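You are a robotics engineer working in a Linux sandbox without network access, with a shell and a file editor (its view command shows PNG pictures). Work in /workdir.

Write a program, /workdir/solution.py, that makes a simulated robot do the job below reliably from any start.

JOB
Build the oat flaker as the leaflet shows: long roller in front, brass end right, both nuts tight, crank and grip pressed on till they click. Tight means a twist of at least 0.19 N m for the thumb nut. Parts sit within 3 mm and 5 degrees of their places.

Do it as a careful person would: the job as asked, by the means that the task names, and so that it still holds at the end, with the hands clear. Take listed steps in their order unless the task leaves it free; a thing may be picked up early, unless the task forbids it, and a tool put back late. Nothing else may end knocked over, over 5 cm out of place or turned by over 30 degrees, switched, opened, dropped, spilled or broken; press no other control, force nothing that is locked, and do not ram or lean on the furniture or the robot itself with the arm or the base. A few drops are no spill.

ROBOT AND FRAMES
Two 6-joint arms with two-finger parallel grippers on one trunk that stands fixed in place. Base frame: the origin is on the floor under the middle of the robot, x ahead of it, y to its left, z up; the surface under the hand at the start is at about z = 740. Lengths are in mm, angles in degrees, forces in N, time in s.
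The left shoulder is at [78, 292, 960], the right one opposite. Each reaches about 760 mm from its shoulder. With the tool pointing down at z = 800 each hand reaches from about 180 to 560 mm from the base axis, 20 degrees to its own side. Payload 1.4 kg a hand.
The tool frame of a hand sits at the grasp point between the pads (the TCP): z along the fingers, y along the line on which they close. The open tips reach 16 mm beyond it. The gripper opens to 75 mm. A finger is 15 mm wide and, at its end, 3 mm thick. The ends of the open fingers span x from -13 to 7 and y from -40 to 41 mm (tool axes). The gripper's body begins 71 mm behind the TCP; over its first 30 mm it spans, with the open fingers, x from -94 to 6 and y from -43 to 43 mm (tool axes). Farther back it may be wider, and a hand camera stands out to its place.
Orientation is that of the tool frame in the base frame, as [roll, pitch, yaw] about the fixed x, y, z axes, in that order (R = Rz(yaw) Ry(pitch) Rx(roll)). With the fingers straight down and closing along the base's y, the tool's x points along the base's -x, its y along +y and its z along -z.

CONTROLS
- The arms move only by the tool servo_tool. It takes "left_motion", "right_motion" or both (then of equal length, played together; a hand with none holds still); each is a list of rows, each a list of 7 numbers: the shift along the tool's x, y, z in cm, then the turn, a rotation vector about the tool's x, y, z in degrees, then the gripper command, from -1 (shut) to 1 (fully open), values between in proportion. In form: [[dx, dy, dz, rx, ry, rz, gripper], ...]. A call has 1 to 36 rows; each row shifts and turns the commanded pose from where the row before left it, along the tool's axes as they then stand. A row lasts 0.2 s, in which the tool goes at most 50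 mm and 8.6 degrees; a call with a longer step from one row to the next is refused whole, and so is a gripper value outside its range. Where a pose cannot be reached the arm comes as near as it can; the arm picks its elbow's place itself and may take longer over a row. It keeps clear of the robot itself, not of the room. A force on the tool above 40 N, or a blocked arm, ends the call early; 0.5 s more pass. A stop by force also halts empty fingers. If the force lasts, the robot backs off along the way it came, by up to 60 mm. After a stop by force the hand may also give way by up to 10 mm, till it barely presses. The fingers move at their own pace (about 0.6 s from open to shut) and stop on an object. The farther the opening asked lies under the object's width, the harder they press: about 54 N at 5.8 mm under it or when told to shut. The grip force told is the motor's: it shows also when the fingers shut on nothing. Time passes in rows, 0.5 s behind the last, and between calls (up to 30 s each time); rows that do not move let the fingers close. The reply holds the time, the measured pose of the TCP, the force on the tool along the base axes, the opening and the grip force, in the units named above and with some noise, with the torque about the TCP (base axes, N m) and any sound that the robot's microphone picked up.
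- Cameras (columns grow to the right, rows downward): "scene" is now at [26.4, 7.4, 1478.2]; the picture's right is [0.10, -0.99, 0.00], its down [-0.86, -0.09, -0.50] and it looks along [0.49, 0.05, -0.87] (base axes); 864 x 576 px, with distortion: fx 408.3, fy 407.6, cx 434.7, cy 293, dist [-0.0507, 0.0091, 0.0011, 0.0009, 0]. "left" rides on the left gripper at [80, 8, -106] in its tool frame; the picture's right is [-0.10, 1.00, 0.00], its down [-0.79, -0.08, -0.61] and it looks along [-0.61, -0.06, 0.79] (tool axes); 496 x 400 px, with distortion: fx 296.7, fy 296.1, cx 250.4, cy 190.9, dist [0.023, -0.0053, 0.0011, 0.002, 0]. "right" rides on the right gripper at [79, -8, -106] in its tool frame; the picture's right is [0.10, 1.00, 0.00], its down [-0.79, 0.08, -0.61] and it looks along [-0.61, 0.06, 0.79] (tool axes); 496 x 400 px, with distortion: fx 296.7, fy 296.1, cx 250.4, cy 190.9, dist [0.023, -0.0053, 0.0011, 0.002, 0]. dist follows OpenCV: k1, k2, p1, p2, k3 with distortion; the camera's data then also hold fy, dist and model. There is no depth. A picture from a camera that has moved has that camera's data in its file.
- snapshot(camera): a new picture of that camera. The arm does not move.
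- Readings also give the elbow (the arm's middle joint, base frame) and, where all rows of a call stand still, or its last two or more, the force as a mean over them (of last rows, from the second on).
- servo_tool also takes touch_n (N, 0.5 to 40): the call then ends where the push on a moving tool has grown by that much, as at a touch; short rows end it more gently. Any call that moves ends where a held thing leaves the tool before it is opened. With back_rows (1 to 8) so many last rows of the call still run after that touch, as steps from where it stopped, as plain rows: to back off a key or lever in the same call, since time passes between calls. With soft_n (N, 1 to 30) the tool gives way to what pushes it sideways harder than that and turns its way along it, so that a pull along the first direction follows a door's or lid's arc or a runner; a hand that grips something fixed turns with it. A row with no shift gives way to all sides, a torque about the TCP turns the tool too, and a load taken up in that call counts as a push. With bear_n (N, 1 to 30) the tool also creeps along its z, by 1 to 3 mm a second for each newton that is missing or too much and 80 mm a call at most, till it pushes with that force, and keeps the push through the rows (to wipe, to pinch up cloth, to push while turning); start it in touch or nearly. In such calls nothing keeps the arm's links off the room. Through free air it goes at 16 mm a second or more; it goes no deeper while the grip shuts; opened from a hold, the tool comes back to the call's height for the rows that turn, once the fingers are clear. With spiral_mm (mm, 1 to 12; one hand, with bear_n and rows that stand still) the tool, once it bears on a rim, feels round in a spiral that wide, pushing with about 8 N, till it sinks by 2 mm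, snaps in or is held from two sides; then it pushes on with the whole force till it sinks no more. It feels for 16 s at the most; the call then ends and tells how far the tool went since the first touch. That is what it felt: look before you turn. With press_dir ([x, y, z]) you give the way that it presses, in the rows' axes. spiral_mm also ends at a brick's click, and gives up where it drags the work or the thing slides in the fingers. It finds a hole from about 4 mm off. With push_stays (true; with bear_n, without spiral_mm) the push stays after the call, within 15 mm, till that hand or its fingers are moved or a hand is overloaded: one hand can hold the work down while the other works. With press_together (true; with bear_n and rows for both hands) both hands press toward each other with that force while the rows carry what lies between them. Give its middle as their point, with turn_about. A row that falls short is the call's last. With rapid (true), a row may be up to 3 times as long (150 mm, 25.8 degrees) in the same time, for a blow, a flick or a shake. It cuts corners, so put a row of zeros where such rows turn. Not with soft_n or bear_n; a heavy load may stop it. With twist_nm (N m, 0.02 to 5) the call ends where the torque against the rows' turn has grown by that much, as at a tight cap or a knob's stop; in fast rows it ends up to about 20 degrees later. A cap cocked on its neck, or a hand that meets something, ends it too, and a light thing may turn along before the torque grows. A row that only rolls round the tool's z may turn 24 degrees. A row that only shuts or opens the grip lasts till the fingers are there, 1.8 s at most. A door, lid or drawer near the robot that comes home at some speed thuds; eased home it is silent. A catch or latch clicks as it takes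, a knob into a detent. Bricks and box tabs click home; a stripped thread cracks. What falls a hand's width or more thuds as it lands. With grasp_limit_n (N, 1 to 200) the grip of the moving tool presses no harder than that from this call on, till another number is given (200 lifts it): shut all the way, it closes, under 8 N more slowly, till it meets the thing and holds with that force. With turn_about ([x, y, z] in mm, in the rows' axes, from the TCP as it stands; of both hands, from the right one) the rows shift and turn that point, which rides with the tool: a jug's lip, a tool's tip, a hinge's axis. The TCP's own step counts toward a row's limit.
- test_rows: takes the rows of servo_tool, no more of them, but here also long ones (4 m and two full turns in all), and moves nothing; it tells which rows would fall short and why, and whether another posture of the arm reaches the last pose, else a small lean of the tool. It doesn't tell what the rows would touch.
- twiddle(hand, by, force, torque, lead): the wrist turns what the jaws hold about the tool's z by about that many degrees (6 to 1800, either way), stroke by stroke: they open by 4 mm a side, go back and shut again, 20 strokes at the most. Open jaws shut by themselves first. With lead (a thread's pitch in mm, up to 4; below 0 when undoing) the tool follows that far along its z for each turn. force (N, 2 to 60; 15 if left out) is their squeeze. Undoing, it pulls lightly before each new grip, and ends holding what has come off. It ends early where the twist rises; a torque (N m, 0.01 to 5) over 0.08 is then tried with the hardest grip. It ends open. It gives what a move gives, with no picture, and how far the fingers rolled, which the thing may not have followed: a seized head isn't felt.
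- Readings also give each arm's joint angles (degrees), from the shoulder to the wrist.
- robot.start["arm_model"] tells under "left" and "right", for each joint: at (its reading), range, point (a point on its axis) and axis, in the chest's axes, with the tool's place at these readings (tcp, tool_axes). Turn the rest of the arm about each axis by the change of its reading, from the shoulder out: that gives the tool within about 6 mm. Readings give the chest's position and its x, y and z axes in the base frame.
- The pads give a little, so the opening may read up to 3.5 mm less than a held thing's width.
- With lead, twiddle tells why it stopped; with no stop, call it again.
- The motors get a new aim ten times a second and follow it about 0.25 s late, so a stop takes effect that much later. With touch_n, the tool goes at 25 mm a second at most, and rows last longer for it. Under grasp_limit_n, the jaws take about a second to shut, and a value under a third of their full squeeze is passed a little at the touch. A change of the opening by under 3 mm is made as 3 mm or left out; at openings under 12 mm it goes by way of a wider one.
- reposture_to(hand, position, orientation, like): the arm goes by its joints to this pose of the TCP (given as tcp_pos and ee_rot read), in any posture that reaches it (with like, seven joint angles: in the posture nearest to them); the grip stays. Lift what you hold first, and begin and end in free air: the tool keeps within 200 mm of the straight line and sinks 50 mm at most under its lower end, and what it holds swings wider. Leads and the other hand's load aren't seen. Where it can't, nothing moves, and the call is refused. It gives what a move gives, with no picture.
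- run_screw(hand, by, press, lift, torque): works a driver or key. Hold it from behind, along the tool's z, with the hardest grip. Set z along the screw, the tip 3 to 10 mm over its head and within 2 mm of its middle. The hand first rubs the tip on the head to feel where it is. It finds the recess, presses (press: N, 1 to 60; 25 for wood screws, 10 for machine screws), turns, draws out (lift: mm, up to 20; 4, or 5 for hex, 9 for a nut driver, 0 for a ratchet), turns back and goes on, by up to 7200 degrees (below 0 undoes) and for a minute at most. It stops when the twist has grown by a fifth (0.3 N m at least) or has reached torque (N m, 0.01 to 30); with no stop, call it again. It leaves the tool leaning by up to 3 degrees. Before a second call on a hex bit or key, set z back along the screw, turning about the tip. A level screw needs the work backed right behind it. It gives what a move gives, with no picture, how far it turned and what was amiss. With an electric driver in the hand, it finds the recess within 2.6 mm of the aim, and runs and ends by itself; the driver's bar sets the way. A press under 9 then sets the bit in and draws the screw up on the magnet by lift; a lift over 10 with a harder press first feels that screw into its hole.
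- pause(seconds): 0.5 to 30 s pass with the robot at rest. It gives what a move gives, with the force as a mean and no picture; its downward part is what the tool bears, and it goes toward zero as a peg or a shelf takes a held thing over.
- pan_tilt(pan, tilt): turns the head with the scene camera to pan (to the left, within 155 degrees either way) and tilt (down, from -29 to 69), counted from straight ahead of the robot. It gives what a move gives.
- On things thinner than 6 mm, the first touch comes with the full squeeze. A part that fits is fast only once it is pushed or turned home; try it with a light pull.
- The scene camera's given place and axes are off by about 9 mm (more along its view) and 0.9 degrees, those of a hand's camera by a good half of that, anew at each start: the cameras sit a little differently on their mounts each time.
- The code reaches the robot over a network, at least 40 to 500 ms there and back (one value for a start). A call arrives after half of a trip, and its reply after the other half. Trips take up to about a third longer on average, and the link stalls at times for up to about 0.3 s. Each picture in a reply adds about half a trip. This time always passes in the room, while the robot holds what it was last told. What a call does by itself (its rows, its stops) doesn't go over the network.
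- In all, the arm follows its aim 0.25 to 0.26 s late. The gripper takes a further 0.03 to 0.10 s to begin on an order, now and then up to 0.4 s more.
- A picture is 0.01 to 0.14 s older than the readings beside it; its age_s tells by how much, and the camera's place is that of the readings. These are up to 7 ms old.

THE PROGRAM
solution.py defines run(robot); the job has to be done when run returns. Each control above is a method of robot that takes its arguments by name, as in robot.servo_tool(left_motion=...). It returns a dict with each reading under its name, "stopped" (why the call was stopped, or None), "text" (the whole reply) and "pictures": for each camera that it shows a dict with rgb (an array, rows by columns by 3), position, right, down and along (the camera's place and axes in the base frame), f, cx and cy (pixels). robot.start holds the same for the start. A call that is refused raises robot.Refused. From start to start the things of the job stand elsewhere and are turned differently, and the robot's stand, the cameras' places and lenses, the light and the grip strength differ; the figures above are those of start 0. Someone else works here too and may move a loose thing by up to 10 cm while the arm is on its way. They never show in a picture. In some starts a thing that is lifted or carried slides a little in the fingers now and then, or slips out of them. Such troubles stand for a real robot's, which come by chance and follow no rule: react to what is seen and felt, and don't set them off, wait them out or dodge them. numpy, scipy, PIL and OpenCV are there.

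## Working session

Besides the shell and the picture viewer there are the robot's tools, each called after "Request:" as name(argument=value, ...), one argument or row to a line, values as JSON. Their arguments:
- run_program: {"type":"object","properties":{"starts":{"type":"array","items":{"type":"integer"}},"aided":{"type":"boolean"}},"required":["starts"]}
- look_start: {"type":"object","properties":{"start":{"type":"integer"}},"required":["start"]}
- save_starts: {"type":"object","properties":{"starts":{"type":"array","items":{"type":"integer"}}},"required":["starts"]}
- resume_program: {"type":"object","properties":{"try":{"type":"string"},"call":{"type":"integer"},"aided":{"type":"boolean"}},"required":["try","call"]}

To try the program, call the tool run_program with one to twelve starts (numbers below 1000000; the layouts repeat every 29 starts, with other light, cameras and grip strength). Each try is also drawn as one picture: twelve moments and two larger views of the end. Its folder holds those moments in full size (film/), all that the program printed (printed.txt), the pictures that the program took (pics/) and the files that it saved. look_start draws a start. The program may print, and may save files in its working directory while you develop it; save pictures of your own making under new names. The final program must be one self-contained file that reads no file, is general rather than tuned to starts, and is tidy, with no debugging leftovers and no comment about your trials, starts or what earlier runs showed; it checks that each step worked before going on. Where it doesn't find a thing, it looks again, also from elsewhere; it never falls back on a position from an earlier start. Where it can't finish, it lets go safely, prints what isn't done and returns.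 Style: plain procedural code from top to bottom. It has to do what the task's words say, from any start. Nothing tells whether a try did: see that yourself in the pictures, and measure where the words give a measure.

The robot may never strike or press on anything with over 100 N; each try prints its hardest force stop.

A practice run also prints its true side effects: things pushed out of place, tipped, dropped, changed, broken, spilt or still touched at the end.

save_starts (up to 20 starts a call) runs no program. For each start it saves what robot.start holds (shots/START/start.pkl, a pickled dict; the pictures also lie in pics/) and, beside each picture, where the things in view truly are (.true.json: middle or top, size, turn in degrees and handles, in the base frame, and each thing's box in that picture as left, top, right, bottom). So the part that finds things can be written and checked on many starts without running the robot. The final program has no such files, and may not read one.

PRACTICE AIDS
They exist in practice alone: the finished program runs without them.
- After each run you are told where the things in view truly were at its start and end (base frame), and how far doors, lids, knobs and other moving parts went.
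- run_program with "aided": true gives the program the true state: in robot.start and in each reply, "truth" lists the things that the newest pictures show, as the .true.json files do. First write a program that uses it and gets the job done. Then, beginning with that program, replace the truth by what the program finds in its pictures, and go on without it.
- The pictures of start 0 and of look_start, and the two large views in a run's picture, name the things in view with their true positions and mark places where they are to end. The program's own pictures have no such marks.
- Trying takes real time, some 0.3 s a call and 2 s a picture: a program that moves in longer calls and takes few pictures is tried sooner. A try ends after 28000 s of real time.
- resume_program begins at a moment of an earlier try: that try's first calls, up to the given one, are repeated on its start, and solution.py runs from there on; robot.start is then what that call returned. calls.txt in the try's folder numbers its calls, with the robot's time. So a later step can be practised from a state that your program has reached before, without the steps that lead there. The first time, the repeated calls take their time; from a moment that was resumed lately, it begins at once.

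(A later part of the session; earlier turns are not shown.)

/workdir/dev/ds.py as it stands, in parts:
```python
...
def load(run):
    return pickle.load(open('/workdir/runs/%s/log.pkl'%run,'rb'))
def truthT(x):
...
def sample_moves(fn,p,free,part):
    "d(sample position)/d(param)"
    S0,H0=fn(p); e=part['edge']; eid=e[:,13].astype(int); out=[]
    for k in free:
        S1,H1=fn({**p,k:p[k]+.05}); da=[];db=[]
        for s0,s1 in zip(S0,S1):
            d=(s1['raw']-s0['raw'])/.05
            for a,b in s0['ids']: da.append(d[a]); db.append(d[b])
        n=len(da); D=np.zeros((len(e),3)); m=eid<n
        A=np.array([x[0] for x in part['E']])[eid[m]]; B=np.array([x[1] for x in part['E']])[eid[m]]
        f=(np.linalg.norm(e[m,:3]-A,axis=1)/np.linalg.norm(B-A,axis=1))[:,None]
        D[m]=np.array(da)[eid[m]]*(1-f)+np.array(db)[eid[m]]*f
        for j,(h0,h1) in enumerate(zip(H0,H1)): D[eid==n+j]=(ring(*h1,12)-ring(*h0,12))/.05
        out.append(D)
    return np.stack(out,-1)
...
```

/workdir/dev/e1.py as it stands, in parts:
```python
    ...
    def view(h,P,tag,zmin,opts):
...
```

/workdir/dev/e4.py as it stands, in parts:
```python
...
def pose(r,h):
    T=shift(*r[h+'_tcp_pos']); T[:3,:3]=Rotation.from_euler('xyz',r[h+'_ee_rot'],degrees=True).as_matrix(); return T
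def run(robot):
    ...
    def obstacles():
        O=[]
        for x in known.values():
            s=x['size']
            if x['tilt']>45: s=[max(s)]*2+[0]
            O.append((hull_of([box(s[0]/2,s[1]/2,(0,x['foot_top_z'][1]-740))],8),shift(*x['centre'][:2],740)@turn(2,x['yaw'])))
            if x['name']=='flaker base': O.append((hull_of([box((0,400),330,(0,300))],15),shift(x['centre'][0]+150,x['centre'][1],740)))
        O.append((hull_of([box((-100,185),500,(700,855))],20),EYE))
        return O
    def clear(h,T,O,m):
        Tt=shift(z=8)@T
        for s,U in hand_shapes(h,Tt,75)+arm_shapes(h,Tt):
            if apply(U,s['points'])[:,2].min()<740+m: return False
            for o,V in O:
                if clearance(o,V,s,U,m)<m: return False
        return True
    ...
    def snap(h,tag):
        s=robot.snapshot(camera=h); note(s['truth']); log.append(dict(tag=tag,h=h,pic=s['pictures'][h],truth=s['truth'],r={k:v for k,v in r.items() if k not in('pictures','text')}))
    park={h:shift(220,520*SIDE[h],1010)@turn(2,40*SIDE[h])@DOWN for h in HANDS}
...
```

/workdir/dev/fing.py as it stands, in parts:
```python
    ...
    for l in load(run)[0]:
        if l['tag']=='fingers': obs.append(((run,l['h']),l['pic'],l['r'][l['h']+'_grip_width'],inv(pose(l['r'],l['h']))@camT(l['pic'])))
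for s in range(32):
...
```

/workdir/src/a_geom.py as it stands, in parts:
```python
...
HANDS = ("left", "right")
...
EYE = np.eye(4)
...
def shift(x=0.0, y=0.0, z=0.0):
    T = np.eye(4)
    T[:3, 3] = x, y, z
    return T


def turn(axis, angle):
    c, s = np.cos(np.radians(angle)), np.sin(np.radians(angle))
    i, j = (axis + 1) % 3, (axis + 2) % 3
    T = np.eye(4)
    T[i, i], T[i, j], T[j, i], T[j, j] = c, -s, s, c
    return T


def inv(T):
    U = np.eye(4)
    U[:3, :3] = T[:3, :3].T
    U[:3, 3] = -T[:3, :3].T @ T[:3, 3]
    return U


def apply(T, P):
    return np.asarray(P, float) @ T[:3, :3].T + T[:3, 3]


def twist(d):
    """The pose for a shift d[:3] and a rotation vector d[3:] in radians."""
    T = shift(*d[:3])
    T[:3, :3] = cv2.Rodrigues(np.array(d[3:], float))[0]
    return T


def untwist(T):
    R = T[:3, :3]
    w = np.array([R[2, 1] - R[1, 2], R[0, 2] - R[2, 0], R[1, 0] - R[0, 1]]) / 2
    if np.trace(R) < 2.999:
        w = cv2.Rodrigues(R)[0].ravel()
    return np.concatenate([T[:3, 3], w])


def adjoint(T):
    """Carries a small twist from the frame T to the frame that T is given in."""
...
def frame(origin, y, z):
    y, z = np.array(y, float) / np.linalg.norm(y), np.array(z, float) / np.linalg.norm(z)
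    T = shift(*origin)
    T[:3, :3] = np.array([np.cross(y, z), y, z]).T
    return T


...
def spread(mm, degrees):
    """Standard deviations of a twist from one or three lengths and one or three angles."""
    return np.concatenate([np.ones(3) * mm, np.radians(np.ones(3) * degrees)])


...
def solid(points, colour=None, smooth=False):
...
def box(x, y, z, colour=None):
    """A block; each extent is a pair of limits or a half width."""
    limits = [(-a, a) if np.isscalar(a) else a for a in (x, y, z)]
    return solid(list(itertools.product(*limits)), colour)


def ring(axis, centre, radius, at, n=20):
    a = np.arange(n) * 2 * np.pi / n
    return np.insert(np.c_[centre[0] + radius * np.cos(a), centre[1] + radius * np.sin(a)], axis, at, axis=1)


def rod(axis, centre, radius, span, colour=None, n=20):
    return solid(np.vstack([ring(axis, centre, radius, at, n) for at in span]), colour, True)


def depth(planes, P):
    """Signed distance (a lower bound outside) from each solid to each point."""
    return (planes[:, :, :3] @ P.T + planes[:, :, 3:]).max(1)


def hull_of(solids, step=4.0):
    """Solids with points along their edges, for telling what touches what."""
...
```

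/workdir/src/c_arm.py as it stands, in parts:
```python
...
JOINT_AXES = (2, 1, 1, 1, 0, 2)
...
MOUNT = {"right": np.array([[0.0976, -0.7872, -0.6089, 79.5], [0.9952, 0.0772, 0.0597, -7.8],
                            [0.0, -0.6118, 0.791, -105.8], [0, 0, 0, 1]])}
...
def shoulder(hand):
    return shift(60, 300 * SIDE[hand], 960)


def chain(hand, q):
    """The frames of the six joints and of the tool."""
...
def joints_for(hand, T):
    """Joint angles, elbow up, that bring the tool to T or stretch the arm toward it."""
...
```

View /tmp/m.png

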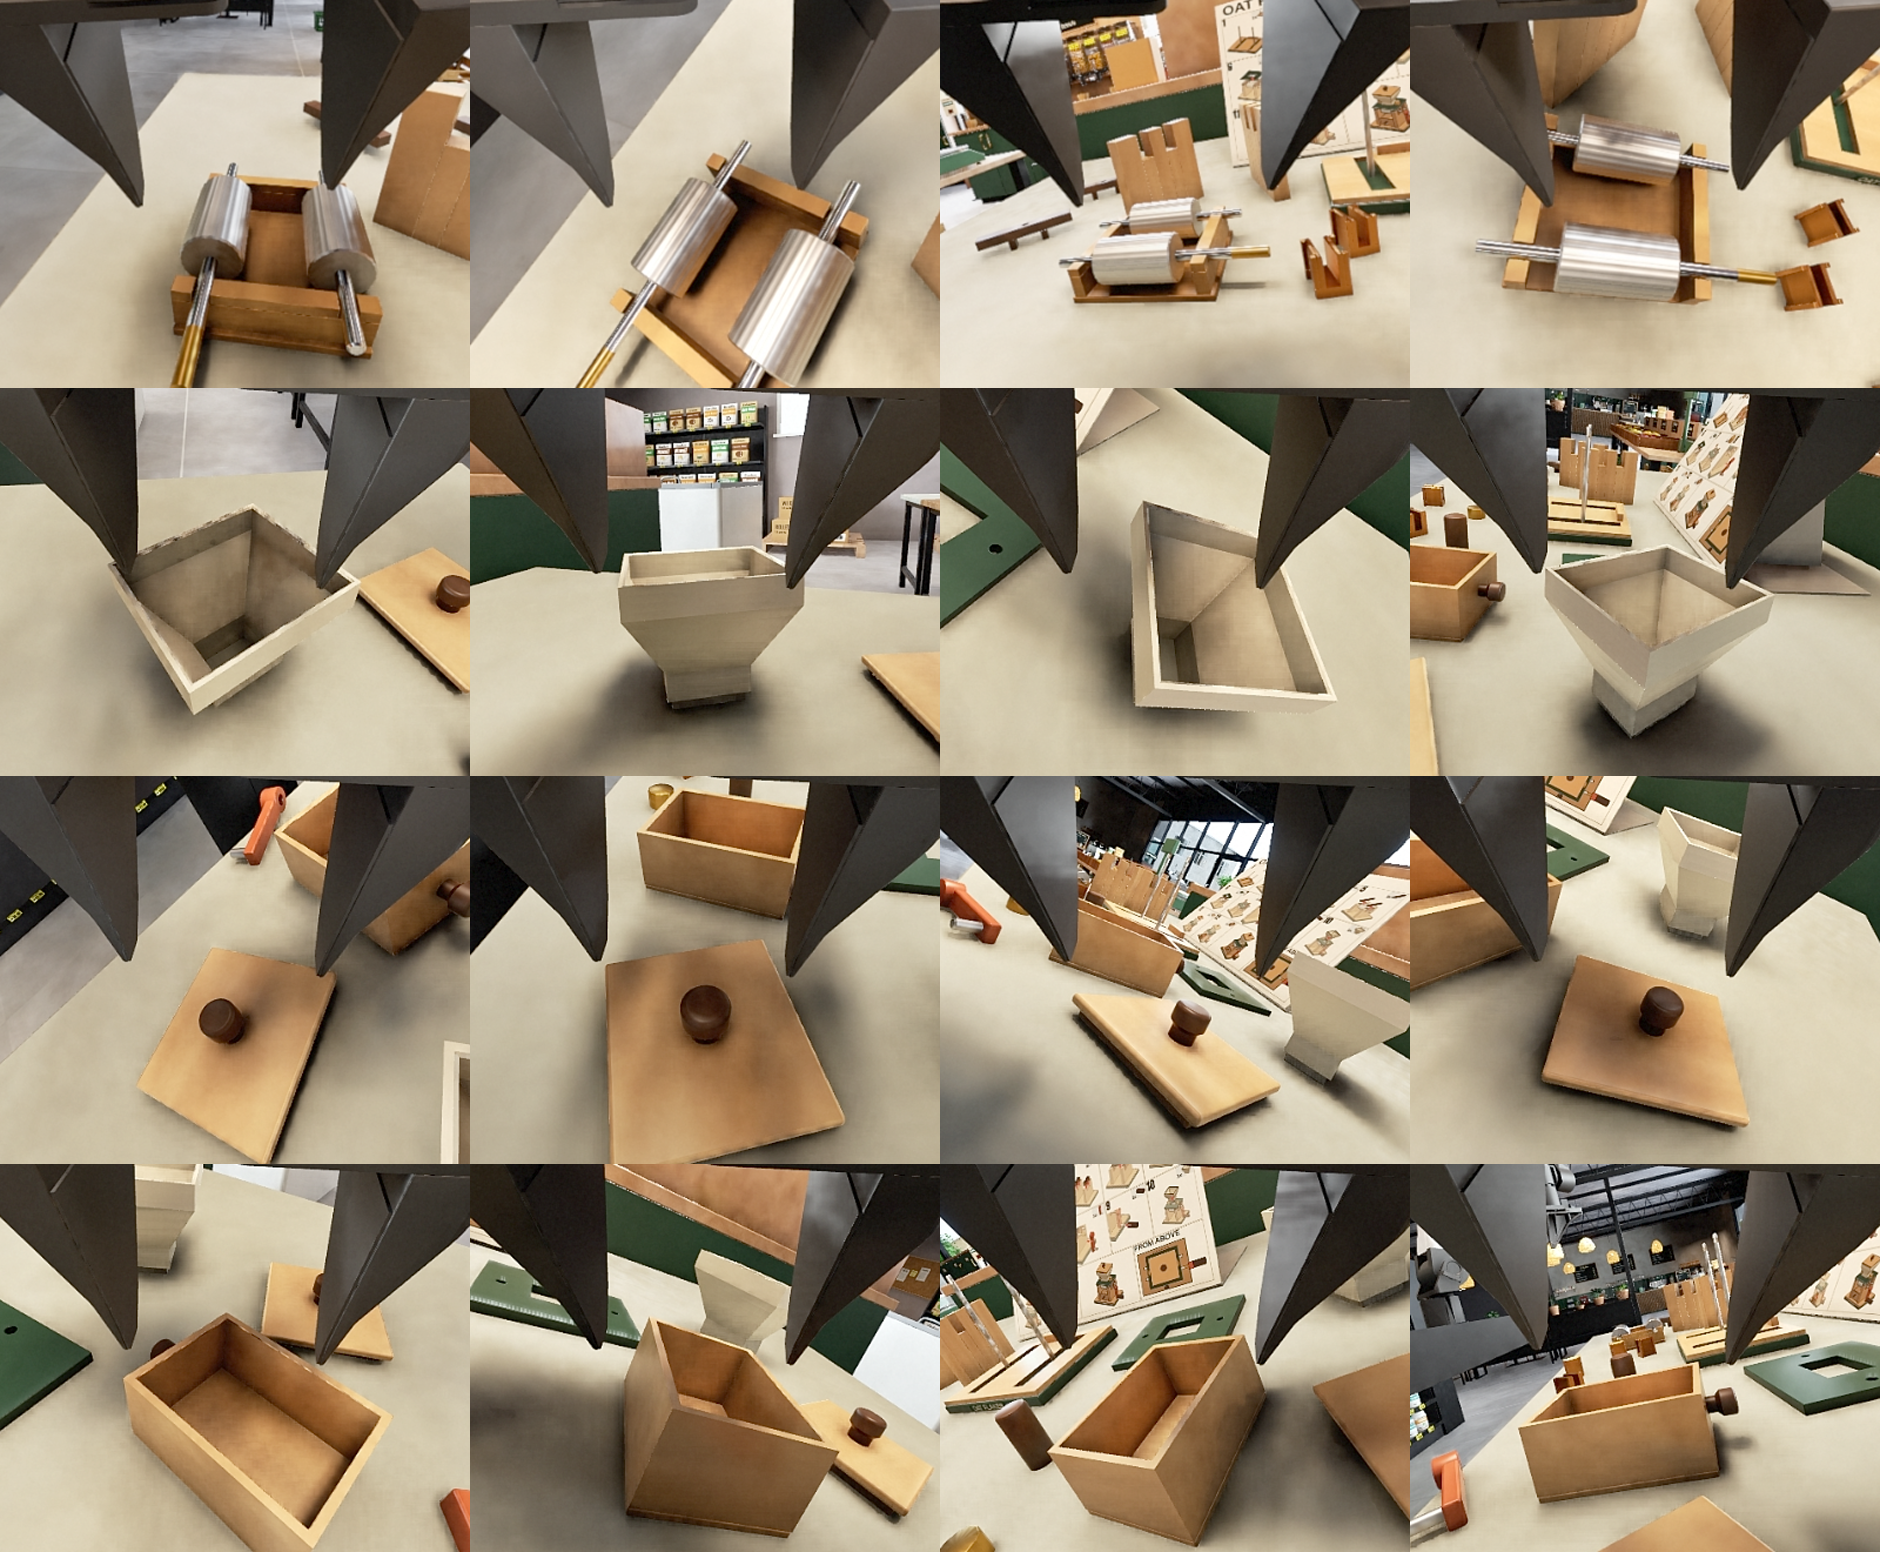

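```bash
cd /workdir && cat > dev/pm2.py <<'E'
# parametric part models (dev only)
def span(s,a,b): return sorted((s*a,s*b))
BOTH=(-1,1)
def base_fn(p):
    zg,zt,gx,gw,gl=p['zg'],p['zt'],p['gx'],p['gw'],p['gl']; X,Y=p['X'],p['Y']
    return [box(X,Y,(0,zg),'green'),box(gx-gw,Y,(zg,zt),'wood'),
        *[box(span(s,gx+gw,X),Y,(zg,zt),'wood') for s in BOTH],
        *[box((s*gx-gw,s*gx+gw),span(t,gl,Y),(zg,zt),'wood') for s in BOTH for t in BOTH],
        box(p['bx'],(p['b0'],p['b1']),(zt,p['bz']),'wood'),*[rod(2,(s*p['rx'],0),p['rr'],(zg,p['rz']),'steel') for s in BOTH]],[]
def cheek_fn(p):
    X,Y,H,f=p['X'],p['Y'],p['H'],p['f']
    return [box(X,Y,(0,f),'wood'),box(X,p['c']-p['w'],(f,H),'wood'),*[box(X,span(s,p['c']+p['w'],Y),(f,H),'wood') for s in BOTH]],[(2,(0,0),p['r'],H)]
def bearing_fn(p):
    X,Y,H=p['X'],p['Y'],p['H']
    return [box(X,p['i'],(0,p['f']),'bronze'),*[box(X,span(s,p['i'],p['o']),(0,H),'bronze') for s in BOTH],
        *[box(span(s,p['k'],X),span(t,p['o'],Y),(0,H),'bronze') for s in BOTH for t in BOTH]],[]
def keeper_fn(p):
    return [box(p['X'],p['Y'],(p['z'],p['H']),'brown'),*[box(p['px'],span(s,p['c']-p['w'],p['c']+p['w']),(0,p['z']),'brown') for s in BOTH]],[(2,(0,0),p['r'],p['H'])]
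def short_fn(p):
    return [rod(0,(0,0),p['R'],(-p['L'],p['L']),'steel'),*[rod(0,(0,0),p['r'],span(s,p['L'],p['e']),'steel') for s in BOTH]],[]
def long_fn(p):
    return [rod(0,(0,0),p['R'],(-p['L'],p['L']),'steel'),rod(0,(0,0),p['r'],(-p['e'],-p['L']),'steel'),rod(0,(0,0),p['r'],(p['L'],p['b']),'steel'),rod(0,(0,0),p['rb'],(p['b'],p['t']),'brass')],[]
def rack_fn(p):
    S=[box(p['X'],p['Y'],(0,p['z']),'wood')]
    for s in BOTH:
        x=span(s,p['a'],p['b'])
        S+=[box(x,p['Y'],(p['z'],p['f']),'wood'),box(x,p['c']-p['w'],(p['f'],p['H']),'wood'),*[box(x,span(t,p['c']+p['w'],p['Y']),(p['f'],p['H']),'wood') for t in BOTH]]
    return S,[]
def deck_fn(p):
    X,Y,H,a,b=p['X'],p['Y'],p['H'],p['a'],p['b']
    return [*[box(span(s,a,X),Y,(0,H),'green') for s in BOTH],*[box(a,span(s,b,Y),(0,H),'green') for s in BOTH]],[(2,(s*p['c'],0),p['r'],H) for s in BOTH]
def nut_fn(p): return [rod(2,(0,0),p['r'],(0,p['H']),'brass')],[]
def grip_fn(p): return [rod(0,(0,0),p['r'],(0,p['L']),'brown')],[]
def crank_fn(p):
    return [rod(0,(0,0),p['R'],(0,p['h']),'red'),box((p['a'],p['b']),p['w'],(-p['L'],-7),'red'),rod(0,(0,-p['c']),p['r'],(p['b'],p['t']),'steel')],[(0,(0,0),p['hr'],0)]
def walls(levels,t,colour):
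    S=[]
    for (z0,x0,y0),(z1,x1,y1) in zip(levels,levels[1:]):
        if z1<=z0: continue
        for s in BOTH:
            S.append(solid([(s*(x-d),u*(y-d),z) for z,x,y in ((z0,x0,y0),(z1,x1,y1)) for d in (0,t) for u in BOTH],colour))
            S.append(solid([(u*(x-d),s*(y-d),z) for z,x,y in ((z0,x0,y0),(z1,x1,y1)) for d in (0,t) for u in BOTH],colour))
    return S
def hopper_fn(p):
    return walls([(0,p['sx'],p['sy']),(p['z0'],p['sx'],p['sy']),(p['z0'],p['cx'],p['cy']),(p['z1'],p['cx'],p['cy']),(p['z2'],p['X'],p['Y']),(p['H'],p['X'],p['Y'])],p['t'],'cream'),[]
def lid_fn(p):
    return [box(p['px'],p['py'],(0,p['z0']),'wood'),box(p['X'],p['Y'],(p['z0'],p['z1']),'wood'),rod(2,(0,0),p['n'],(p['z1'],p['z2']),'brown'),rod(2,(0,0),p['r'],(p['z2'],p['H']),'brown')],[]
def box_fn(p):
    X,Y,t=p['X'],p['Y'],p['t']
    return [box(X,Y,(0,p['f']),'wood'),*walls([(p['f'],X,Y),(p['H'],X,Y)],t,'wood'),rod(1,(0,p['kz']),p['n'],(-p['k0'],-Y),'brown'),rod(1,(0,p['kz']),p['r'],(-p['k1'],-p['k0']),'brown')],[]
FN=dict(base=base_fn,cheek=cheek_fn,bearing=bearing_fn,keeper=keeper_fn,short=short_fn,long=long_fn,rack=rack_fn,deck=deck_fn,nut=nut_fn,grip=grip_fn,crank=crank_fn,hopper=hopper_fn,lid=lid_fn,box=box_fn)
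PAR=dict(base=dict(zg=12,zt=19,gx=46,gw=9.6,gl=56,X=90,Y=70,bx=30,b0=52.3,b1=62,bz=30.5,rx=46,rr=3,rz=150),
 cheek=dict(X=9,Y=55,H=105,f=75,c=19,w=8.6,r=4),bearing=dict(X=12.5,Y=11,H=30,i=4.6,o=7.9,f=6,k=9.6),
 keeper=dict(X=9,Y=55,z=13,H=25,px=9,c=19,w=3.8,r=4),short=dict(R=18,L=30,r=4,e=72),long=dict(R=18,L=30,r=4,e=72,b=72,rb=4,t=98),
 rack=dict(X=52,Y=48,z=4,a=42,b=52,f=24,H=30,c=36,w=5),deck=dict(X=60,Y=55,H=8,a=20,b=15,c=46,r=4),nut=dict(r=12.3,H=16),grip=dict(r=10,L=45),
 crank=dict(R=11,h=16,a=0,b=8,w=9,L=71,c=62,r=4,t=24,hr=4.3),hopper=dict(sx=19,sy=14,z0=8,cx=23,cy=18,z1=25,z2=70,X=48,Y=43,H=88,t=3),
 lid=dict(px=44,py=39,z0=6,X=50,Y=45,z1=12,n=7,z2=22,r=10,H=34),box=dict(X=35,Y=50,H=45,f=3,t=4,kz=28,n=5,k0=60,k1=68,r=8))
import os,pickle
if os.path.exists('/workdir/dev/par.pkl'): PAR=pickle.load(open('/workdir/dev/par.pkl','rb'))
E
cat > src/b_model.py <<'E'


def model(solids, holes=(), step=2.5):
    """A shape with the edges that show in pictures and coloured points on its faces.

    An edge row holds: point, direction, the normals of both faces, whether it is a facet of a round face, length.
    """
    shape = hull_of(solids, 3.0)
    rows = []
    for s in solids:
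        for a, b, first, second, smooth in s["edges"]:
            a, b = s["points"][a], s["points"][b]
            length = np.linalg.norm(b - a)
            n = max(1, round(length / step))
            rows += [[*(a + (b - a) * (k + 0.5) / n), *(b - a) / length, *first, *second, smooth, length / n] for k in range(n)]
    rows = np.array(rows)
    angle = (np.arange(24)[:, None] + 0.5) * np.pi / 12
    around = rows[:, None, :3] + 0.2 * (np.cos(angle) * rows[:, None, 6:9] + np.sin(angle) * np.cross(rows[:, 3:6], rows[:, 6:9])[:, None])
    deep = depth(shape["planes"], around.reshape(-1, 3))
    inside = (deep.min(0) < 0).reshape(-1, 24)
    colours = np.array([s["colour"] for s in solids])[deep.argmin(0)].reshape(-1, 24)
    mixed = np.array([len(set(c[i])) > 1 for c, i in zip(colours, inside)])
    rows = rows[~inside.all(1) & ((inside.sum(1) != 12) | mixed | (rows[:, 12] > 0))]
    rows = rows[np.sort(np.unique(np.round(rows[:, :3] * 2), axis=0, return_index=True)[1])]
    for axis, centre, radius, at in holes:
        P = ring(axis, centre, radius, at, 12)
        along = (np.roll(P, -1, 0) - np.roll(P, 1, 0)) / radius
        rows = np.vstack([rows, np.c_[P, along, np.zeros((12, 7)), np.full(12, radius / 2)]])
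    corners = np.vstack([s["faces"][0] for s in solids])
    normals = np.vstack([s["faces"][1] for s in solids])
    paint = np.concatenate([[COLOURS.index(s["colour"])] * len(s["faces"][1]) for s in solids])
    area = np.linalg.norm(np.cross(corners[:, 1] - corners[:, 0], corners[:, 2] - corners[:, 0]), axis=1) / 2
    picks = np.searchsorted(np.cumsum(area), (np.arange(900) + 0.5) / 900 * area.sum())
    P = np.einsum("ni,nik->nk", np.random.default_rng(0).dirichlet(np.ones(3), 900), corners[picks])
    outer = depth(shape["planes"], P + 0.3 * normals[picks]).min(0) > 0
    return dict(shape, edge=rows, skin=P[outer], normals=normals[picks][outer], paint=paint[picks][outer], patch=area.sum() / 900)


COLOURS = ["table", "wood", "green", "steel", "bronze", "brass", "brown", "red", "cream"]
E
cat > src/d_belief.py <<'E'


# ------------------------------------------------------------------ what is known, and how well
# One Kalman filter holds the errors of both arms, the place of the scene camera and the pose of every thing.
# An arm's errors: six joint offsets, the sag of three joints, twists at the tool and at the foot, and a
# twist that changes as the arm moves.

WANDER = spread(0.7, 0.15)
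ARM_SPREAD = np.concatenate([np.radians([1.5] * 6), np.radians([1.0] * 3), spread((3, 3, 5), 1.0), spread(3, 0.5), WANDER])

arms = {}
things = {}
belief = {}


def new_block(sd):
    n = len(belief["cov"])
    belief["cov"] = np.pad(belief["cov"], (0, len(sd)))
    belief["cov"][n:, n:] = np.diag(sd ** 2)
    return slice(n, n + len(sd))


def add_thing(name, kind):
    things[name] = dict(kind=kind, parent=None, local=None, placed=False, block=new_block(spread(1, 1)))


def true_pose(hand, reading):
    """Where the tool really is for a reading, and how that depends on the arm's errors."""
    error = arms[hand]["error"]
    q = joints_for(hand, reading)
    frames = chain(hand, q)
    out = np.array([np.cos(np.radians(q[0])), np.sin(np.radians(q[0])), 0]) / 1000
    weight = apply(reading, (-35, 0, -110))
    load = np.array([(weight - frames[j][:3, 3]) @ out for j in (1, 2, 3)]) * (1.6, 1.6, 1.0)
    load[0] += (frames[2][:3, 3] - frames[1][:3, 3]) @ out
    bent = chain(hand, q + np.degrees(error[:6] + np.r_[0, error[6:9] * load, 0, 0]))
    foot = shoulder(hand)
    tool = bent[-1] @ inv(frames[-1]) @ reading @ twist(error[9:15] + error[21:])
    back = inv(tool)
    joints = np.array([adjoint(back @ F)[:, 3 + axis] for F, axis in zip(bent, JOINT_AXES)]).T
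    slope = np.hstack([joints, joints[:, 1:4] * load, np.eye(6), adjoint(back @ foot), np.eye(6)])
    return foot @ twist(error[15:21]) @ inv(foot) @ tool, slope


def reading_for(hand, goal):
    reading = goal
    for _ in range(4):
        reading = reading @ inv(true_pose(hand, reading)[0]) @ goal
    return reading


def estimate(name):
    """The pose of a thing or a hand, and how it depends on all that is estimated."""
    slope = np.zeros((6, len(belief["cov"])))
    if name is None:
        return EYE, slope
    if name in HANDS:
        T, slope[:, arms[name]["block"]] = true_pose(name, arms[name]["reading"])
        return T, slope
    thing = things[name]
    T, slope = estimate(thing["parent"])
    slope = adjoint(inv(thing["local"])) @ slope
    slope[:, thing["block"]] += np.eye(6)
    return T @ thing["local"], slope


def where(name):
    if name is None:
        return EYE
    if name in HANDS:
        return arms[name]["tool"]
    return where(things[name]["parent"]) @ things[name]["local"]


def relative(name, to):
    """The pose of one thing in another's frame, and its slope."""
    (A, slope_a), (B, slope_b) = estimate(to), estimate(name)
    T = inv(A) @ B
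    return T, slope_b - adjoint(inv(T)) @ slope_a


def loosen(name, sd, axes=EYE):
    """Adds doubt to a thing's pose; `axes` is the frame of `sd` within the thing."""
    block = things[name]["block"]
    belief["cov"][block, block] += adjoint(axes) @ np.diag(sd ** 2) @ adjoint(axes).T


def put(name, parent, local, sd, axes=EYE):
    """Forgets where a thing was and sets it anew."""
    thing = things[name]
    thing.update(parent=parent, local=local)
    belief["cov"][thing["block"], :] = belief["cov"][:, thing["block"]] = 0
    loosen(name, sd, axes)


def upright(T):
    """The frame within T that has the room's axes."""
    return shift(*T[:3, 3]) if T is EYE else inv(T) @ shift(*T[:3, 3])


def attach(name, parent):
    """Lets a thing ride on another parent from now on."""
    local, slope = relative(name, parent)
    change = np.eye(len(belief["cov"]))
    change[things[name]["block"]] = slope
    belief["cov"] = change @ belief["cov"] @ change.T
    things[name].update(parent=parent, local=local)


def learn(slope, miss, noise):
    """The filter's update for a measurement that misses what was expected by `miss`."""
    cov = belief["cov"]
    gain = np.linalg.solve(slope @ cov @ slope.T + noise, slope @ cov).T
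    step = gain @ miss
    cov = cov - gain @ slope @ cov
    belief["cov"] = (cov + cov.T) / 2
    for hand, arm in arms.items():
        arm["error"] = arm["error"] + step[arm["block"]]
        arm["tool"] = true_pose(hand, arm["reading"])[0]
    for thing in things.values():
        if thing["local"] is not None:
            thing["local"] = thing["local"] @ twist(step[thing["block"]])


def note_reading(hand, reading):
    arm = arms[hand]
    kept = np.exp(-np.abs(joints_for(hand, reading) - joints_for(hand, arm["reading"])).max() / 40)
    wander = slice(arm["block"].stop - 6, arm["block"].stop)
    arm["error"][-6:] *= kept
    belief["cov"][wander, :] *= kept
    belief["cov"][:, wander] *= kept
    belief["cov"][wander, wander] += (1 - kept ** 2) * np.diag(WANDER ** 2)
    arm["reading"] = reading
    arm["tool"] = true_pose(hand, reading)[0]
E
cat > src/e_vision.py <<'E'


# ------------------------------------------------------------------ matching shapes to pictures

def camera_place(picture):
    u, _, v = np.linalg.svd(np.array([picture["right"], picture["down"], picture["along"]]).T)
    T = shift(*picture["position"])
    T[:3, :3] = u @ v
    return T


def pixels(view, Q):
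    z = np.maximum(Q[..., 2], 1.0)
    x, y = Q[..., 0] / z, Q[..., 1] / z
    k1, k2, p1, p2 = view["dist"][:4]
    r = np.minimum(x * x + y * y, 2.5)
    gain = 1 + k1 * r + k2 * r * r
    return np.stack([view["f"] * (x * gain + 2 * p1 * x * y + p2 * (r + 2 * x * x)) + view["cx"],
                     view["fy"] * (y * gain + p1 * (r + 2 * y * y) + 2 * p2 * x * y) + view["cy"]], -1)


def hidden(shape, T, Q):
    """Which points Q, in the camera's frame, lie behind the shape at pose T."""
    out = np.zeros(len(Q), bool)
    middle = apply(T, shape["mid"])
    share = np.clip(Q @ middle / (Q * Q).sum(1), 0, 1)
    near = np.linalg.norm(Q * share[:, None] - middle, axis=1) < shape["radius"]
    if near.any():
        planes = shape["planes"]
        ahead = planes[:, :, :3] @ (T[:3, :3].T @ T[:3, 3]) - planes[:, :, 3] - 0.2
        pace = planes[:, :, :3] @ (Q[near] @ T[:3, :3]).T
        share = ahead[:, :, None] / np.where(np.abs(pace) < 1e-9, 1e-9, pace)
        enters = np.where(pace <= -1e-9, share, 0).max(1)
        leaves = np.where(pace > -1e-9, share, 1).min(1)
        out[near] = (np.maximum(enters, 0) < np.minimum(leaves, 1)).any(0)
    return out


def in_sight(view, Q, chosen, covers):
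    """Of the chosen points, those that are in the picture and not covered."""
    uv = pixels(view, Q)
    height, width = view["rgb"].shape[:2]
    chosen = np.flatnonzero(chosen & (Q[:, 2] > 20) & (uv > 2).all(1) & (uv < (width - 3, height - 3)).all(1))
    for shape, T in covers:
        if len(chosen):
            chosen = chosen[~hidden(shape, T, Q[chosen])]
    return chosen, uv[chosen]


def seen_edges(view, shape, T, covers):
    """The edge points of a shape that show: index, pixel, normal in the picture and length in pixels."""
    edge, R = shape["edge"], T[:3, :3]
    Q = apply(T, edge[:, :3])
    outline = (edge[:, 6:9] @ R.T * Q).sum(1) * (edge[:, 9:12] @ R.T * Q).sum(1) < 0
    index, uv = in_sight(view, Q, outline | (edge[:, 12] == 0), [(shape, T), *covers])
    along = (pixels(view, Q[index] + 0.1 * edge[index, 3:6] @ R.T) - uv) * 10
    scale = np.linalg.norm(along, axis=1) + 1e-9
    return index, uv, along[:, ::-1] * (-1, 1) / scale[:, None], scale * edge[index, 13]


def seen_skin(view, shape, T, covers):
    """The face points of a shape that show: index, pixel and area in pixels."""
    Q = apply(T, shape["skin"])
    facing = -(shape["normals"] @ T[:3, :3].T * Q).sum(1)
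    index, uv = in_sight(view, Q, facing > 0, [(shape, T), *covers])
    return index, uv, shape["patch"] * view["f"] ** 2 * facing[index] / Q[index, 2] ** 3


def edge_slope(view, T, P, normal):
    """How far edge points move along their normals in the picture when the shape is twisted."""
    Q = apply(T, P)
    pull = normal * (view["f"], view["fy"]) / Q[:, 2:]
    pull = np.c_[pull, -(pull * Q[:, :2]).sum(1) / Q[:, 2]] @ T[:3, :3]
    return np.c_[pull, np.cross(P, pull)]


def edge_peaks(view, uv, normal, reach):
    """Places and strengths of the steps in brightness or colour along each normal."""
    s = np.arange(-reach - 1, reach + 1.01, 0.5)
    line = 0
    for aside in (-1.2, 0, 1.2):
        at = (uv[:, None] + s[:, None] * normal[:, None] + aside * (normal[:, ::-1] * (1, -1))[:, None]).astype(np.float32)
        line = line + cv2.remap(view["tone"], at[..., 0], at[..., 1], cv2.INTER_LINEAR, borderMode=cv2.BORDER_REPLICATE) / 3
    line = np.exp(line)
    step = np.linalg.norm(line[:, 2:] - line[:, :-2], axis=2)
    before, here, after = step[:, :-2], step[:, 1:-1], step[:, 2:]
    peak = (here > before) & (here >= after)
    contrast = (here / line[:, 2:-2].mean(2)) ** 2
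    return (s[2:-2] + 0.25 * peak * (before - after) / np.minimum(before - 2 * here + after, -1e-6),
            peak * contrast / (contrast + 0.06 ** 2))


def fit_edges(view, shape, T, expected, doubt, covers, widths=(3, 2, 1)):
    """Draws a shape onto the edges of the picture, held near its expected pose by the covariance `doubt`."""
    hold = np.linalg.inv(doubt + np.diag(spread(0.1, 0.05) ** 2))
    for width in widths:
        index, uv, normal, length = seen_edges(view, shape, T, covers)
        if length.sum() < 25:
            return dict(pose=T, quality=0.0, length=0.0)
        place, strength = edge_peaks(view, uv, normal, int(2.5 * width + 1))
        P, share, rows = shape["edge"][index, :3], np.minimum(length / 6, 1), np.arange(len(index))
        for narrow in (width, 0.8 * width, 0.65 * width):
            miss = place - ((pixels(view, apply(T, P)) - uv) * normal).sum(1)[:, None]
            match = strength * np.exp(-0.5 * (miss / narrow) ** 2)
            miss, match = miss[rows, match.argmax(1)], match.max(1)
            slope = edge_slope(view, T, P, normal)
            weight = match * share / max(narrow, 0.7) ** 2
            info, pull = slope.T @ (slope * weight[:, None]), slope.T @ (weight * miss)
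            step = np.linalg.solve(info + hold, pull - hold @ untwist(inv(expected) @ T))
            T = T @ twist(step)
    off = untwist(inv(expected) @ T)
    return dict(pose=T, quality=match @ share / share.sum(), length=length.sum(), info=info,
                pull=pull - info @ step + info @ off, strain=off @ hold @ off)


def edge_map(view, blur):
    """Edge strength for each of 12 directions of the normal, flattened."""
    if ("edges", blur) not in view:
        gx, gy = (cv2.Sobel(view["tone"], cv2.CV_32F, k, 1 - k, scale=1 / 8) for k in (1, 0))
        xx, yy, xy = (gx * gx).sum(2), (gy * gy).sum(2), (gx * gy).sum(2)
        layers = []
        for a in np.arange(12) * np.pi / 12:
            power = np.maximum(np.cos(a) ** 2 * xx + np.sin(a) ** 2 * yy + np.sin(2 * a) * xy, 0)
            layer = np.sqrt(power) / (np.sqrt(power) + 0.08) * (power / (xx + yy + 1e-9)) ** 4
            layer = cv2.dilate(layer.astype(np.float32), np.ones((2 * int(blur) - 1,) * 2, np.uint8))
            layers.append(cv2.GaussianBlur(layer, (0, 0), 0.8 * blur))
        view["edges", blur] = np.array(layers)
    return view["edges", blur]


def thinned(weights, most):
    return np.searchsorted(np.cumsum(weights), (np.arange(most) + 0.5) / most * weights.sum())


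def direction(normal):
    return np.round(np.arctan2(normal[:, 1], normal[:, 0]) * 12 / np.pi).astype(int) % 12


def look_up(maps, layer, uv):
    at = np.round(uv).astype(int)
    return maps[layer, np.clip(at[..., 1], 0, maps.shape[1] - 1), np.clip(at[..., 0], 0, maps.shape[2] - 1)]


def guesses(view, shape, T, doubt, covers):
    """The poses within the doubt about T whose edges match the picture best."""
    index, uv, normal, length = seen_edges(view, shape, T, covers)
    if length.sum() < 25:
        return []
    few = thinned(length, 120)
    P, normal = shape["edge"][index[few], :3], normal[few]
    root = np.linalg.cholesky(doubt + np.diag(spread(0.01, 0.01) ** 2))
    _, sizes, ways = np.linalg.svd(edge_slope(view, T, P, normal) @ root / np.sqrt(len(P)), full_matrices=False)
    if sizes[0] < 0.8:
        return [T]
    pitch = 1.5
    while np.prod(2 * np.floor(3.2 * sizes / pitch) + 1) > 30000:
        pitch *= 1.15
    grid = np.array(list(itertools.product(*[np.arange(-int(3.2 * s / pitch), int(3.2 * s / pitch) + 1) * pitch / s for s in sizes])))
    grid = grid[(grid ** 2).sum(1) < 14]
    steps = grid @ ways @ root.T
    turned = np.cross(steps[:, None, 3:], P)
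    Q = apply(T, P + steps[:, None, :3] + turned + np.cross(steps[:, None, 3:], turned) / 2)
    score = look_up(edge_map(view, 1 if pitch < 2.5 else 2 if pitch < 5 else 3), direction(normal), pixels(view, Q)).mean(1)
    score -= 0.002 * (grid ** 2).sum(1)
    found = []
    while len(found) < 4 and score.max() > 0:
        best = score.argmax()
        found.append(T @ twist(steps[best]))
        score[np.linalg.norm((grid - grid[best]) * sizes, axis=1) < 2 * pitch] = 0
    return found


def match_shape(view, shape, T, doubt, covers):
    fits = [fit_edges(view, shape, start, T, doubt, covers) for start in guesses(view, shape, T, doubt, covers)]
    return max(fits, key=lambda fit: fit["quality"] - 0.003 * fit.get("strain", 0), default=dict(quality=0.0, length=0.0))


def take_fit(fit, slope):
    """Feeds a fit into the filter; `slope` belongs to the pose that the fit was held to."""
    sizes, ways = np.linalg.eigh(fit["info"])
    root = (ways * np.sqrt(np.maximum(sizes, 1e-9))).T
    noise = 2 * np.eye(6) + root @ np.diag(spread(0.15, 0.1) ** 2) @ root.T
    learn(root @ slope, np.linalg.solve(root.T, fit["pull"]), noise)


FINGER_OUTLINE = np.array([[4.43, 24.97, -60.0], [8.61, 23.29, -55.11], [7.74, 6.65, -12.86], [6.55, 2.5, 15.94],
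                           [5.79, -0.03, 15.97], [-4.84, -0.03, 15.98], [-18.23, -0.11, 0.09],
                           [-36.24, 1.11, -19.99], [-54.53, 2.05, -41.99]])


def finger_edges(width):
    rows = []
    for side in (-1, 1):
        line = FINGER_OUTLINE * (1, side, 1) + (0, side * width / 2, 0)
        for a, b, n in zip(line, line[1:], (3, 14, 10, 2, 4, 5, 6, 6)):
            rows += [[*(a + (b - a) * (k + 0.5) / n), *(b - a) / np.linalg.norm(b - a), *[0] * 7, 3] for k in range(n)]
    return dict(edge=np.array(rows), mid=np.zeros(3), radius=0)


def find_mount(view, hand, width):
    """The place of a hand's camera, from the outline of the fingers in its picture."""
    fit = match_shape(view, finger_edges(width), inv(MOUNT[hand]), np.diag(spread((4, 4, 6), 0.3) ** 2), [])
    return inv(fit["pose"]) if fit["quality"] > 0.45 else None


FINGER_SHADES = {side: hull_of([solid([(x, side * y, z) for z, back, front, thick in cut for x in (back, front) for y in (-0.6, thick)])
                                for cut in (((17, -5.5, 7.3, 3.5), (-13, -31, 8.7, 7.7)),
                                            ((-13, -31, 8.7, 7.7), (-55, -68, 9.5, 24.5), (-66, -94, 9.5, 26)))]) for side in (1, -1)}
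RAIL_SHADE = hull_of([box((-20, 9.5), (-38, 27), (-80, -62))])
PALM_SHADE = hull_of([box((-94, -2), 48, (-110, -70))])


def own_shades(hand, width):
    """What a hand hides from its own camera, in the tool's frame."""
    rail = shift(y=width / 2) if hand == "left" else shift(y=11 - width / 2)
    return [(FINGER_SHADES[1], shift(y=width / 2)), (FINGER_SHADES[-1], shift(y=-width / 2)), (RAIL_SHADE, rail), (PALM_SHADE, EYE)]


def new_view(picture):
    return dict(picture, tone=cv2.GaussianBlur(np.log(picture["rgb"].astype(np.float32) + 30), (0, 0), 0.6))
E
cat > dev/off.py <<'E'
# offline EKF over survey logs, truth-initialised
import pickle,sys,time,glob,json
for f in ('a_geom','b_model','c_arm','d_belief','e_vision'): exec(open('/workdir/src/%s.py'%f).read())
exec(open('/workdir/dev/pm2.py').read())
from scipy.spatial.transform import Rotation
np.set_printoptions(precision=2,suppress=True,linewidth=200)
MODELS={k:model(*FN[k](PAR[k]),step=1.5 if k in('bearing','nut') else 2.5) for k in FN}
def pose(r,h):
    T=shift(*r[h+'_tcp_pos']); T[:3,:3]=Rotation.from_euler('xyz',r[h+'_ee_rot'],degrees=True).as_matrix(); return T
KIND={'flaker base':'base','flaker cheek':'cheek','bearing keeper':'keeper','bronze bearing':'bearing','long roller':'long','short roller':'short','flaker deck':'deck','flaker hopper':'hopper','flaker hopper lid':'lid','flake box':'box','thumb nut':'nut','crank arm':'crank'}
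def truth_pose(x):
    k=KIND.get(x['name'],'grip' if 'grip' in x['name'] else None); T=shift(*x['centre'][:2],740)@turn(2,x['yaw'])
    if k=='box': T=T@shift(y=9)
    if k=='short': T=T@turn(2,90)@shift(z=28)
    if k=='long': T=T@turn(2,90)@shift(-13,0,28)
    if k=='crank': T=T@shift(-30,12,11)@turn(2,-90)@turn(0,88)
    if k=='grip': T=T@(turn(1,-90) if x['foot_top_z'][1]>775 else shift(-22,0,10))
    return k,T
def draw(view,items,scale=3,covers=(),pad=25):
    im=cv2.resize(np.clip(255*(view['rgb'][:,:,::-1]/255.)**.75,0,255).astype(np.uint8),None,fx=scale,fy=scale,interpolation=cv2.INTER_CUBIC); al=[np.zeros((0,2))]
    for k,(part,T) in enumerate(items):
        idx,uv,nrm,L=seen_edges(view,part,T,[x for j,x in enumerate(items) if j!=k]+list(covers)); al.append(uv)
        for p in uv: cv2.circle(im,tuple(np.round(((p+.5)*scale-.5)*8).astype(int)),8 if scale>1.5 else 5,(255,255,0),-1,cv2.LINE_AA,3)
    al=np.vstack(al)
    if pad is not None and len(al):
        c=(al.min(0)+al.max(0))/2; h=(al.max(0)-al.min(0)).max()/2+pad
        B=1000; im=cv2.copyMakeBorder(im,B,B,B,B,cv2.BORDER_CONSTANT)
        a=((c-h)*scale).astype(int)+B; b=((c+h)*scale).astype(int)+B; im=im[a[1]:b[1],a[0]:b[0]]
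    return np.ascontiguousarray(im[::-1,::-1]) if view['rgb'].shape[1]==496 else im
def sheet(ims,cols,size=380,f='/tmp/m.png'):
    ims=[cv2.resize(i,(size,size*i.shape[0]//i.shape[1]),interpolation=cv2.INTER_AREA) for i in ims]
    H=max(i.shape[0] for i in ims); M=np.zeros(((len(ims)+cols-1)//cols*H,cols*size,3),np.uint8)
    for k,i in enumerate(ims): M[k//cols*H:k//cols*H+i.shape[0],k%cols*size:(k%cols+1)*size]=i
    cv2.imwrite(f,M)
def setup(run):
    L=pickle.load(open('/workdir/runs/%s/log.pkl'%run,'rb')); log=L[0]
    st=pickle.load(open('/workdir/shots/%s/start.pkl'%run.split('start')[1],'rb'))
    arms.clear(); things.clear(); belief['cov']=np.zeros((0,0))
    for h in HANDS:
        arms[h]=dict(error=np.zeros(27),block=new_block(ARM_SPREAD),reading=pose(st,h)); arms[h]['error'][11]=-5
        arms[h]['given']=inv(pose(st,h))@camera_place(st['pictures'][h]); note_reading(h,pose(st,h))
        ms=[find_mount(new_view(l['pic']),h,l['r'][h+'_grip_width']) for l in log if l['h']==h and l['r'][h+'_grip_width']>74]
        D=np.array([untwist(inv(MOUNT[h])@m) for m in ms if m is not None]); arms[h]['mount']=MOUNT[h]@twist(np.median(D,0)); arms[h]['msd']=(len(D),len(ms),(np.median(np.abs(D-np.median(D,0)),0)*np.r_[1,1,1,[57.3]*3]))
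    known={}
    for l in log:
        for x in l['truth']: known.setdefault((x['name'],round(x['centre'][0]/15),round(x['centre'][1]/15)),x)
    for i,x in enumerate(known.values()):
        k,T=truth_pose(x)
        if k is None: print('?',x); continue
        n=k+str(i); add_thing(n,k); put(n,None,T,spread((.5,.5,.2),(.1,.1,.5)) if k not in('long','short','crank','grip','box') else spread((2,2,.5),(1,1,1)),upright(T))
    sh=[n for n in things if things[n]['kind'] in('short','long')]
    T=where(sh[0]).copy(); T[:3,3]=(where(sh[0])[:3,3]+where(sh[1])[:3,3])/2-[0,0,28]; add_thing('rack','rack'); put('rack',None,T,spread((2,2,.2),(.1,.1,1)))
    return log
def seen_from(view,n):
    h=view['hand']; T,sl=relative(n,h); return inv(arms[h]['mount'])@T,sl
def covers_for(view,n):
    h=view['hand']; C=inv(where(h)@arms[h]['mount'])
    return [(s,inv(arms[h]['mount'])@U) for s,U in own_shades(h,view['width'])]+[(MODELS[things[m]['kind']],C@where(m)) for m in things if m!=n]
def process(run,qmin=.5):
    log=setup(run); out=[]
    for i,l in enumerate(log):
        h=l['h']
        if h=='scene': continue
        v=new_view(l['pic']); v.update(hand=h,width=l['r'][h+'_grip_width']); note_reading(h,camera_place(l['pic'])@inv(arms[h]['given']))
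        size={}
        for n in things:
            T,sl=seen_from(v,n)
            if np.linalg.norm(T[:3,3])<450: size[n]=seen_edges(v,MODELS[things[n]['kind']],T,covers_for(v,n))[3].sum()
        for n in sorted(size,key=lambda n:-size[n]):
            if size[n]<80: continue
            T,sl=seen_from(v,n); k=things[n]['kind']; cv_=covers_for(v,n)
            f=match_shape(v,MODELS[k],T,sl@belief['cov']@sl.T,cv_)
            if f['quality']>qmin and f['strain']<30: take_fit(f,sl)
            out.append(dict(run=run,i=i,n=n,k=k,q=f['quality'],L=f['length'],strain=f.get('strain',0),tag=l['tag']))
        for o in out:
            if o['i']==i: o.update(T=seen_from(v,o['n'])[0],C=where(h)@arms[h]['mount'],cov=[(things[m]['kind'],seen_from(v,m)[0]) for m in things if m!=o['n']],h=h,w=v['width'],mount=arms[h]['mount'])
    return out
if __name__=='__main__':
    al=[]
    for run in sys.argv[1:]:
        t=time.time(); out=process(run); al+=out
        print(run,'%.0fs'%(time.time()-t),' '.join('%s %.2f/%d'%(k,np.median([o['q'] for o in out if o['k']==k]),sum(o['k']==k for o in out)) for k in FN if any(o['k']==k for o in out)),'strain',np.percentile([o['strain'] for o in out if o['q']>.5],[50,90]))
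        for h in HANDS:
            e=arms[h]['error']; print('  ',h[0],'q',np.degrees(e[:6]),'sag',np.degrees(e[6:9]),'tool',e[9:12],np.degrees(e[12:15]),'foot',e[15:18],np.degrees(e[18:21]),arms[h]['msd'])
    pickle.dump(al,open('/tmp/off_%s.pkl'%sys.argv[1][:3],'wb'))
E
export OMP_NUM_THREADS=1 OPENBLAS_NUM_THREADS=1; (python dev/off.py 006_start1 006_start11 006_start24 > /tmp/o1.txt 2>&1 &) ; python dev/off.py 008_start0 008_start2 008_start9; sleep 5; cat /tmp/o1.txt
```

```text
008_start0 25s base 0.47/19 cheek 0.28/33 bearing 0.34/46 keeper 0.28/22 short 0.34/18 long 0.40/15 rack 0.37/17 deck 0.73/18 nut 0.15/11 hopper 0.59/19 lid 0.62/16 box 0.75/22 strain [ 4.41 15.44]
   l q [ 0.5   0.06  1.98 -3.61 -1.34 -1.28] sag [-1.41  3.62 -0.68] tool [-7.58 -3.82  2.22] [ 0.86 -1.07  0.6 ] foot [-1.75 -2.64 -2.46] [-0.69 -0.34  0.06] (31, 31, array([0.13, 0.06, 0.02, 0.02, 0.04, 0.01]))
   r q [-0.44  0.7   0.2   0.82 -1.93 -0.93] sag [0.47 0.87 1.91] tool [ 0.01 -0.42 -1.52] [ 0.03  0.22 -0.41] foot [ 5.37 -2.14 -1.23] [-0.09 -1.44 -0.05] (22, 22, array([0.09, 0.09, 0.04, 0.03, 0.04, 0.01]))
008_start2 23s base 0.65/20 cheek 0.69/33 bearing 0.57/50 keeper 0.70/26 short 0.49/20 long 0.62/19 rack 0.49/20 deck 0.78/22 nut 0.74/9 hopper 0.56/10 lid 0.58/14 box 0.74/19 strain [ 3.08 11.47]
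   l q [ 0.08  0.41 -0.08  0.15 -0.03 -2.61] sag [0.36 0.91 2.77] tool [ 0.26 -0.11 -2.95] [ 0.04 -0.01  0.02] foot [ 1.98  2.16 -0.89] [ 0.04 -0.95  0.01] (22, 22, array([0.17, 0.12, 0.07, 0.04, 0.06, 0.02]))
   r q [0.34 0.76 0.1  2.63 1.37 1.29] sag [0.04 1.2  1.32] tool [ 0.24  0.51 -0.99] [-0.08  0.07 -0.  ] foot [13.45 -0.79 -1.01] [-0.07 -0.93  0.04] (34, 34, array([0.11, 0.1 , 0.04, 0.05, 0.04, 0.01]))
008_start9 23s base 0.64/24 cheek 0.67/36 bearing 0.51/51 keeper 0.69/17 short 0.35/18 long 0.38/18 rack 0.53/19 deck 0.45/18 nut 0.63/15 hopper 0.35/14 lid 0.40/13 box 0.51/16 strain [ 6.36 23.42]
   l q [-0.07  0.19  0.16 -1.11  0.38 -0.91] sag [0.52 0.78 2.79] tool [ 0.22  0.14 -3.68] [ 0.08 -0.1   0.67] foot [-3.26  3.05  1.42] [ 0.2  -0.9  -0.01] (32, 32, array([0.28, 0.13, 0.07, 0.06, 0.11, 0.03]))
   r q [-0.1  -2.24  1.04 -3.09  0.15  1.3 ] sag [ 0.73 -0.74 -0.37] tool [  1.52  -2.59 -17.33] [-0.04  0.86  0.69] foot [-7.08 -1.84 -4.53] [-0.42  0.82 -0.01] (22, 22, array([0.13, 0.09, 0.06, 0.03, 0.05, 0.01]))
006_start1 12s base 0.65/28 cheek 0.63/13 bearing 0.57/40 short 0.58/6 long 0.65/5 rack 0.66/3 deck 0.39/8 nut 0.65/11 box 0.71/6 strain [2.97 8.72]
   l q [-0.33  0.58  0.14 -1.63 -0.18  0.8 ] sag [-0.1  -0.14  0.06] tool [ 1.66  0.62 -5.76] [-0.11 -0.31  0.83] foot [-5.78  1.12  1.44] [-0.08 -0.56 -0.04] (15, 15, array([0.16, 0.03, 0.07, 0.01, 0.07, 0.02]))
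   r q [-0.41  0.02  0.54 -0.48 -0.41  0.76] sag [-0.16  0.15 -0.31] tool [ 1.75 -0.77 -8.07] [-0.13 -0.05  0.75] foot [-1.36 -0.76  1.15] [-0.48 -0.26 -0.05] (15, 15, array([0.19, 0.08, 0.07, 0.03, 0.07, 0.03]))
006_start11 12s base 0.69/28 cheek 0.65/12 bearing 0.51/22 keeper 0.77/10 short 0.58/7 long 0.68/6 rack 0.54/6 deck 0.51/10 nut 0.67/11 lid 0.58/1 box 0.64/1 strain [2.91 8.94]
   l q [-0.32  2.11 -0.82 -1.17 -0.93  0.53] sag [-0.48  0.63  0.16] tool [ 1.49 -0.13 -5.25] [ 0.12 -0.1   0.15] foot [-6.73  1.52  3.29] [-0.1  -1.19 -0.04] (15, 15, array([0.04, 0.04, 0.05, 0.02, 0.02, 0.02]))
   r q [ 0.5  -0.42  0.59 -0.59  2.49 -0.86] sag [ 0.4  -0.25 -0.21] tool [ 2.92  0.74 -7.86] [ 0.09 -0.08 -0.8 ] foot [0.35 2.6  1.16] [-0.28 -0.22  0.06] (15, 15, array([0.15, 0.06, 0.06, 0.03, 0.05, 0.02]))
006_start24 13s base 0.70/27 cheek 0.70/14 bearing 0.67/46 short 0.53/5 long 0.56/5 rack 0.54/5 deck 0.51/11 nut 0.71/19 lid 0.65/2 box 0.70/6 strain [2.21 9.28]
   l q [ 0.29  1.53 -0.05  0.65  0.48  1.05] sag [-0.25  0.6  -0.13] tool [ 1.67  1.39 -5.61] [ 0.14  0.01 -0.41] foot [ 3.33 -2.53  2.18] [ 0.16 -1.2   0.03] (15, 15, array([0.05, 0.03, 0.02, 0.01, 0.02, 0.01]))
   r q [-0.05 -0.52  0.45 -1.34 -0.12 -1.33] sag [ 0.41 -0.03 -0.02] tool [ 2.28 -0.78 -8.5 ] [-0.33 -0.08 -0.79] foot [-3.51 -0.61  0.75] [-0.31 -0.12 -0.01] (15, 15, array([0.05, 0.07, 0.04, 0.03, 0.02, 0.01]))
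```

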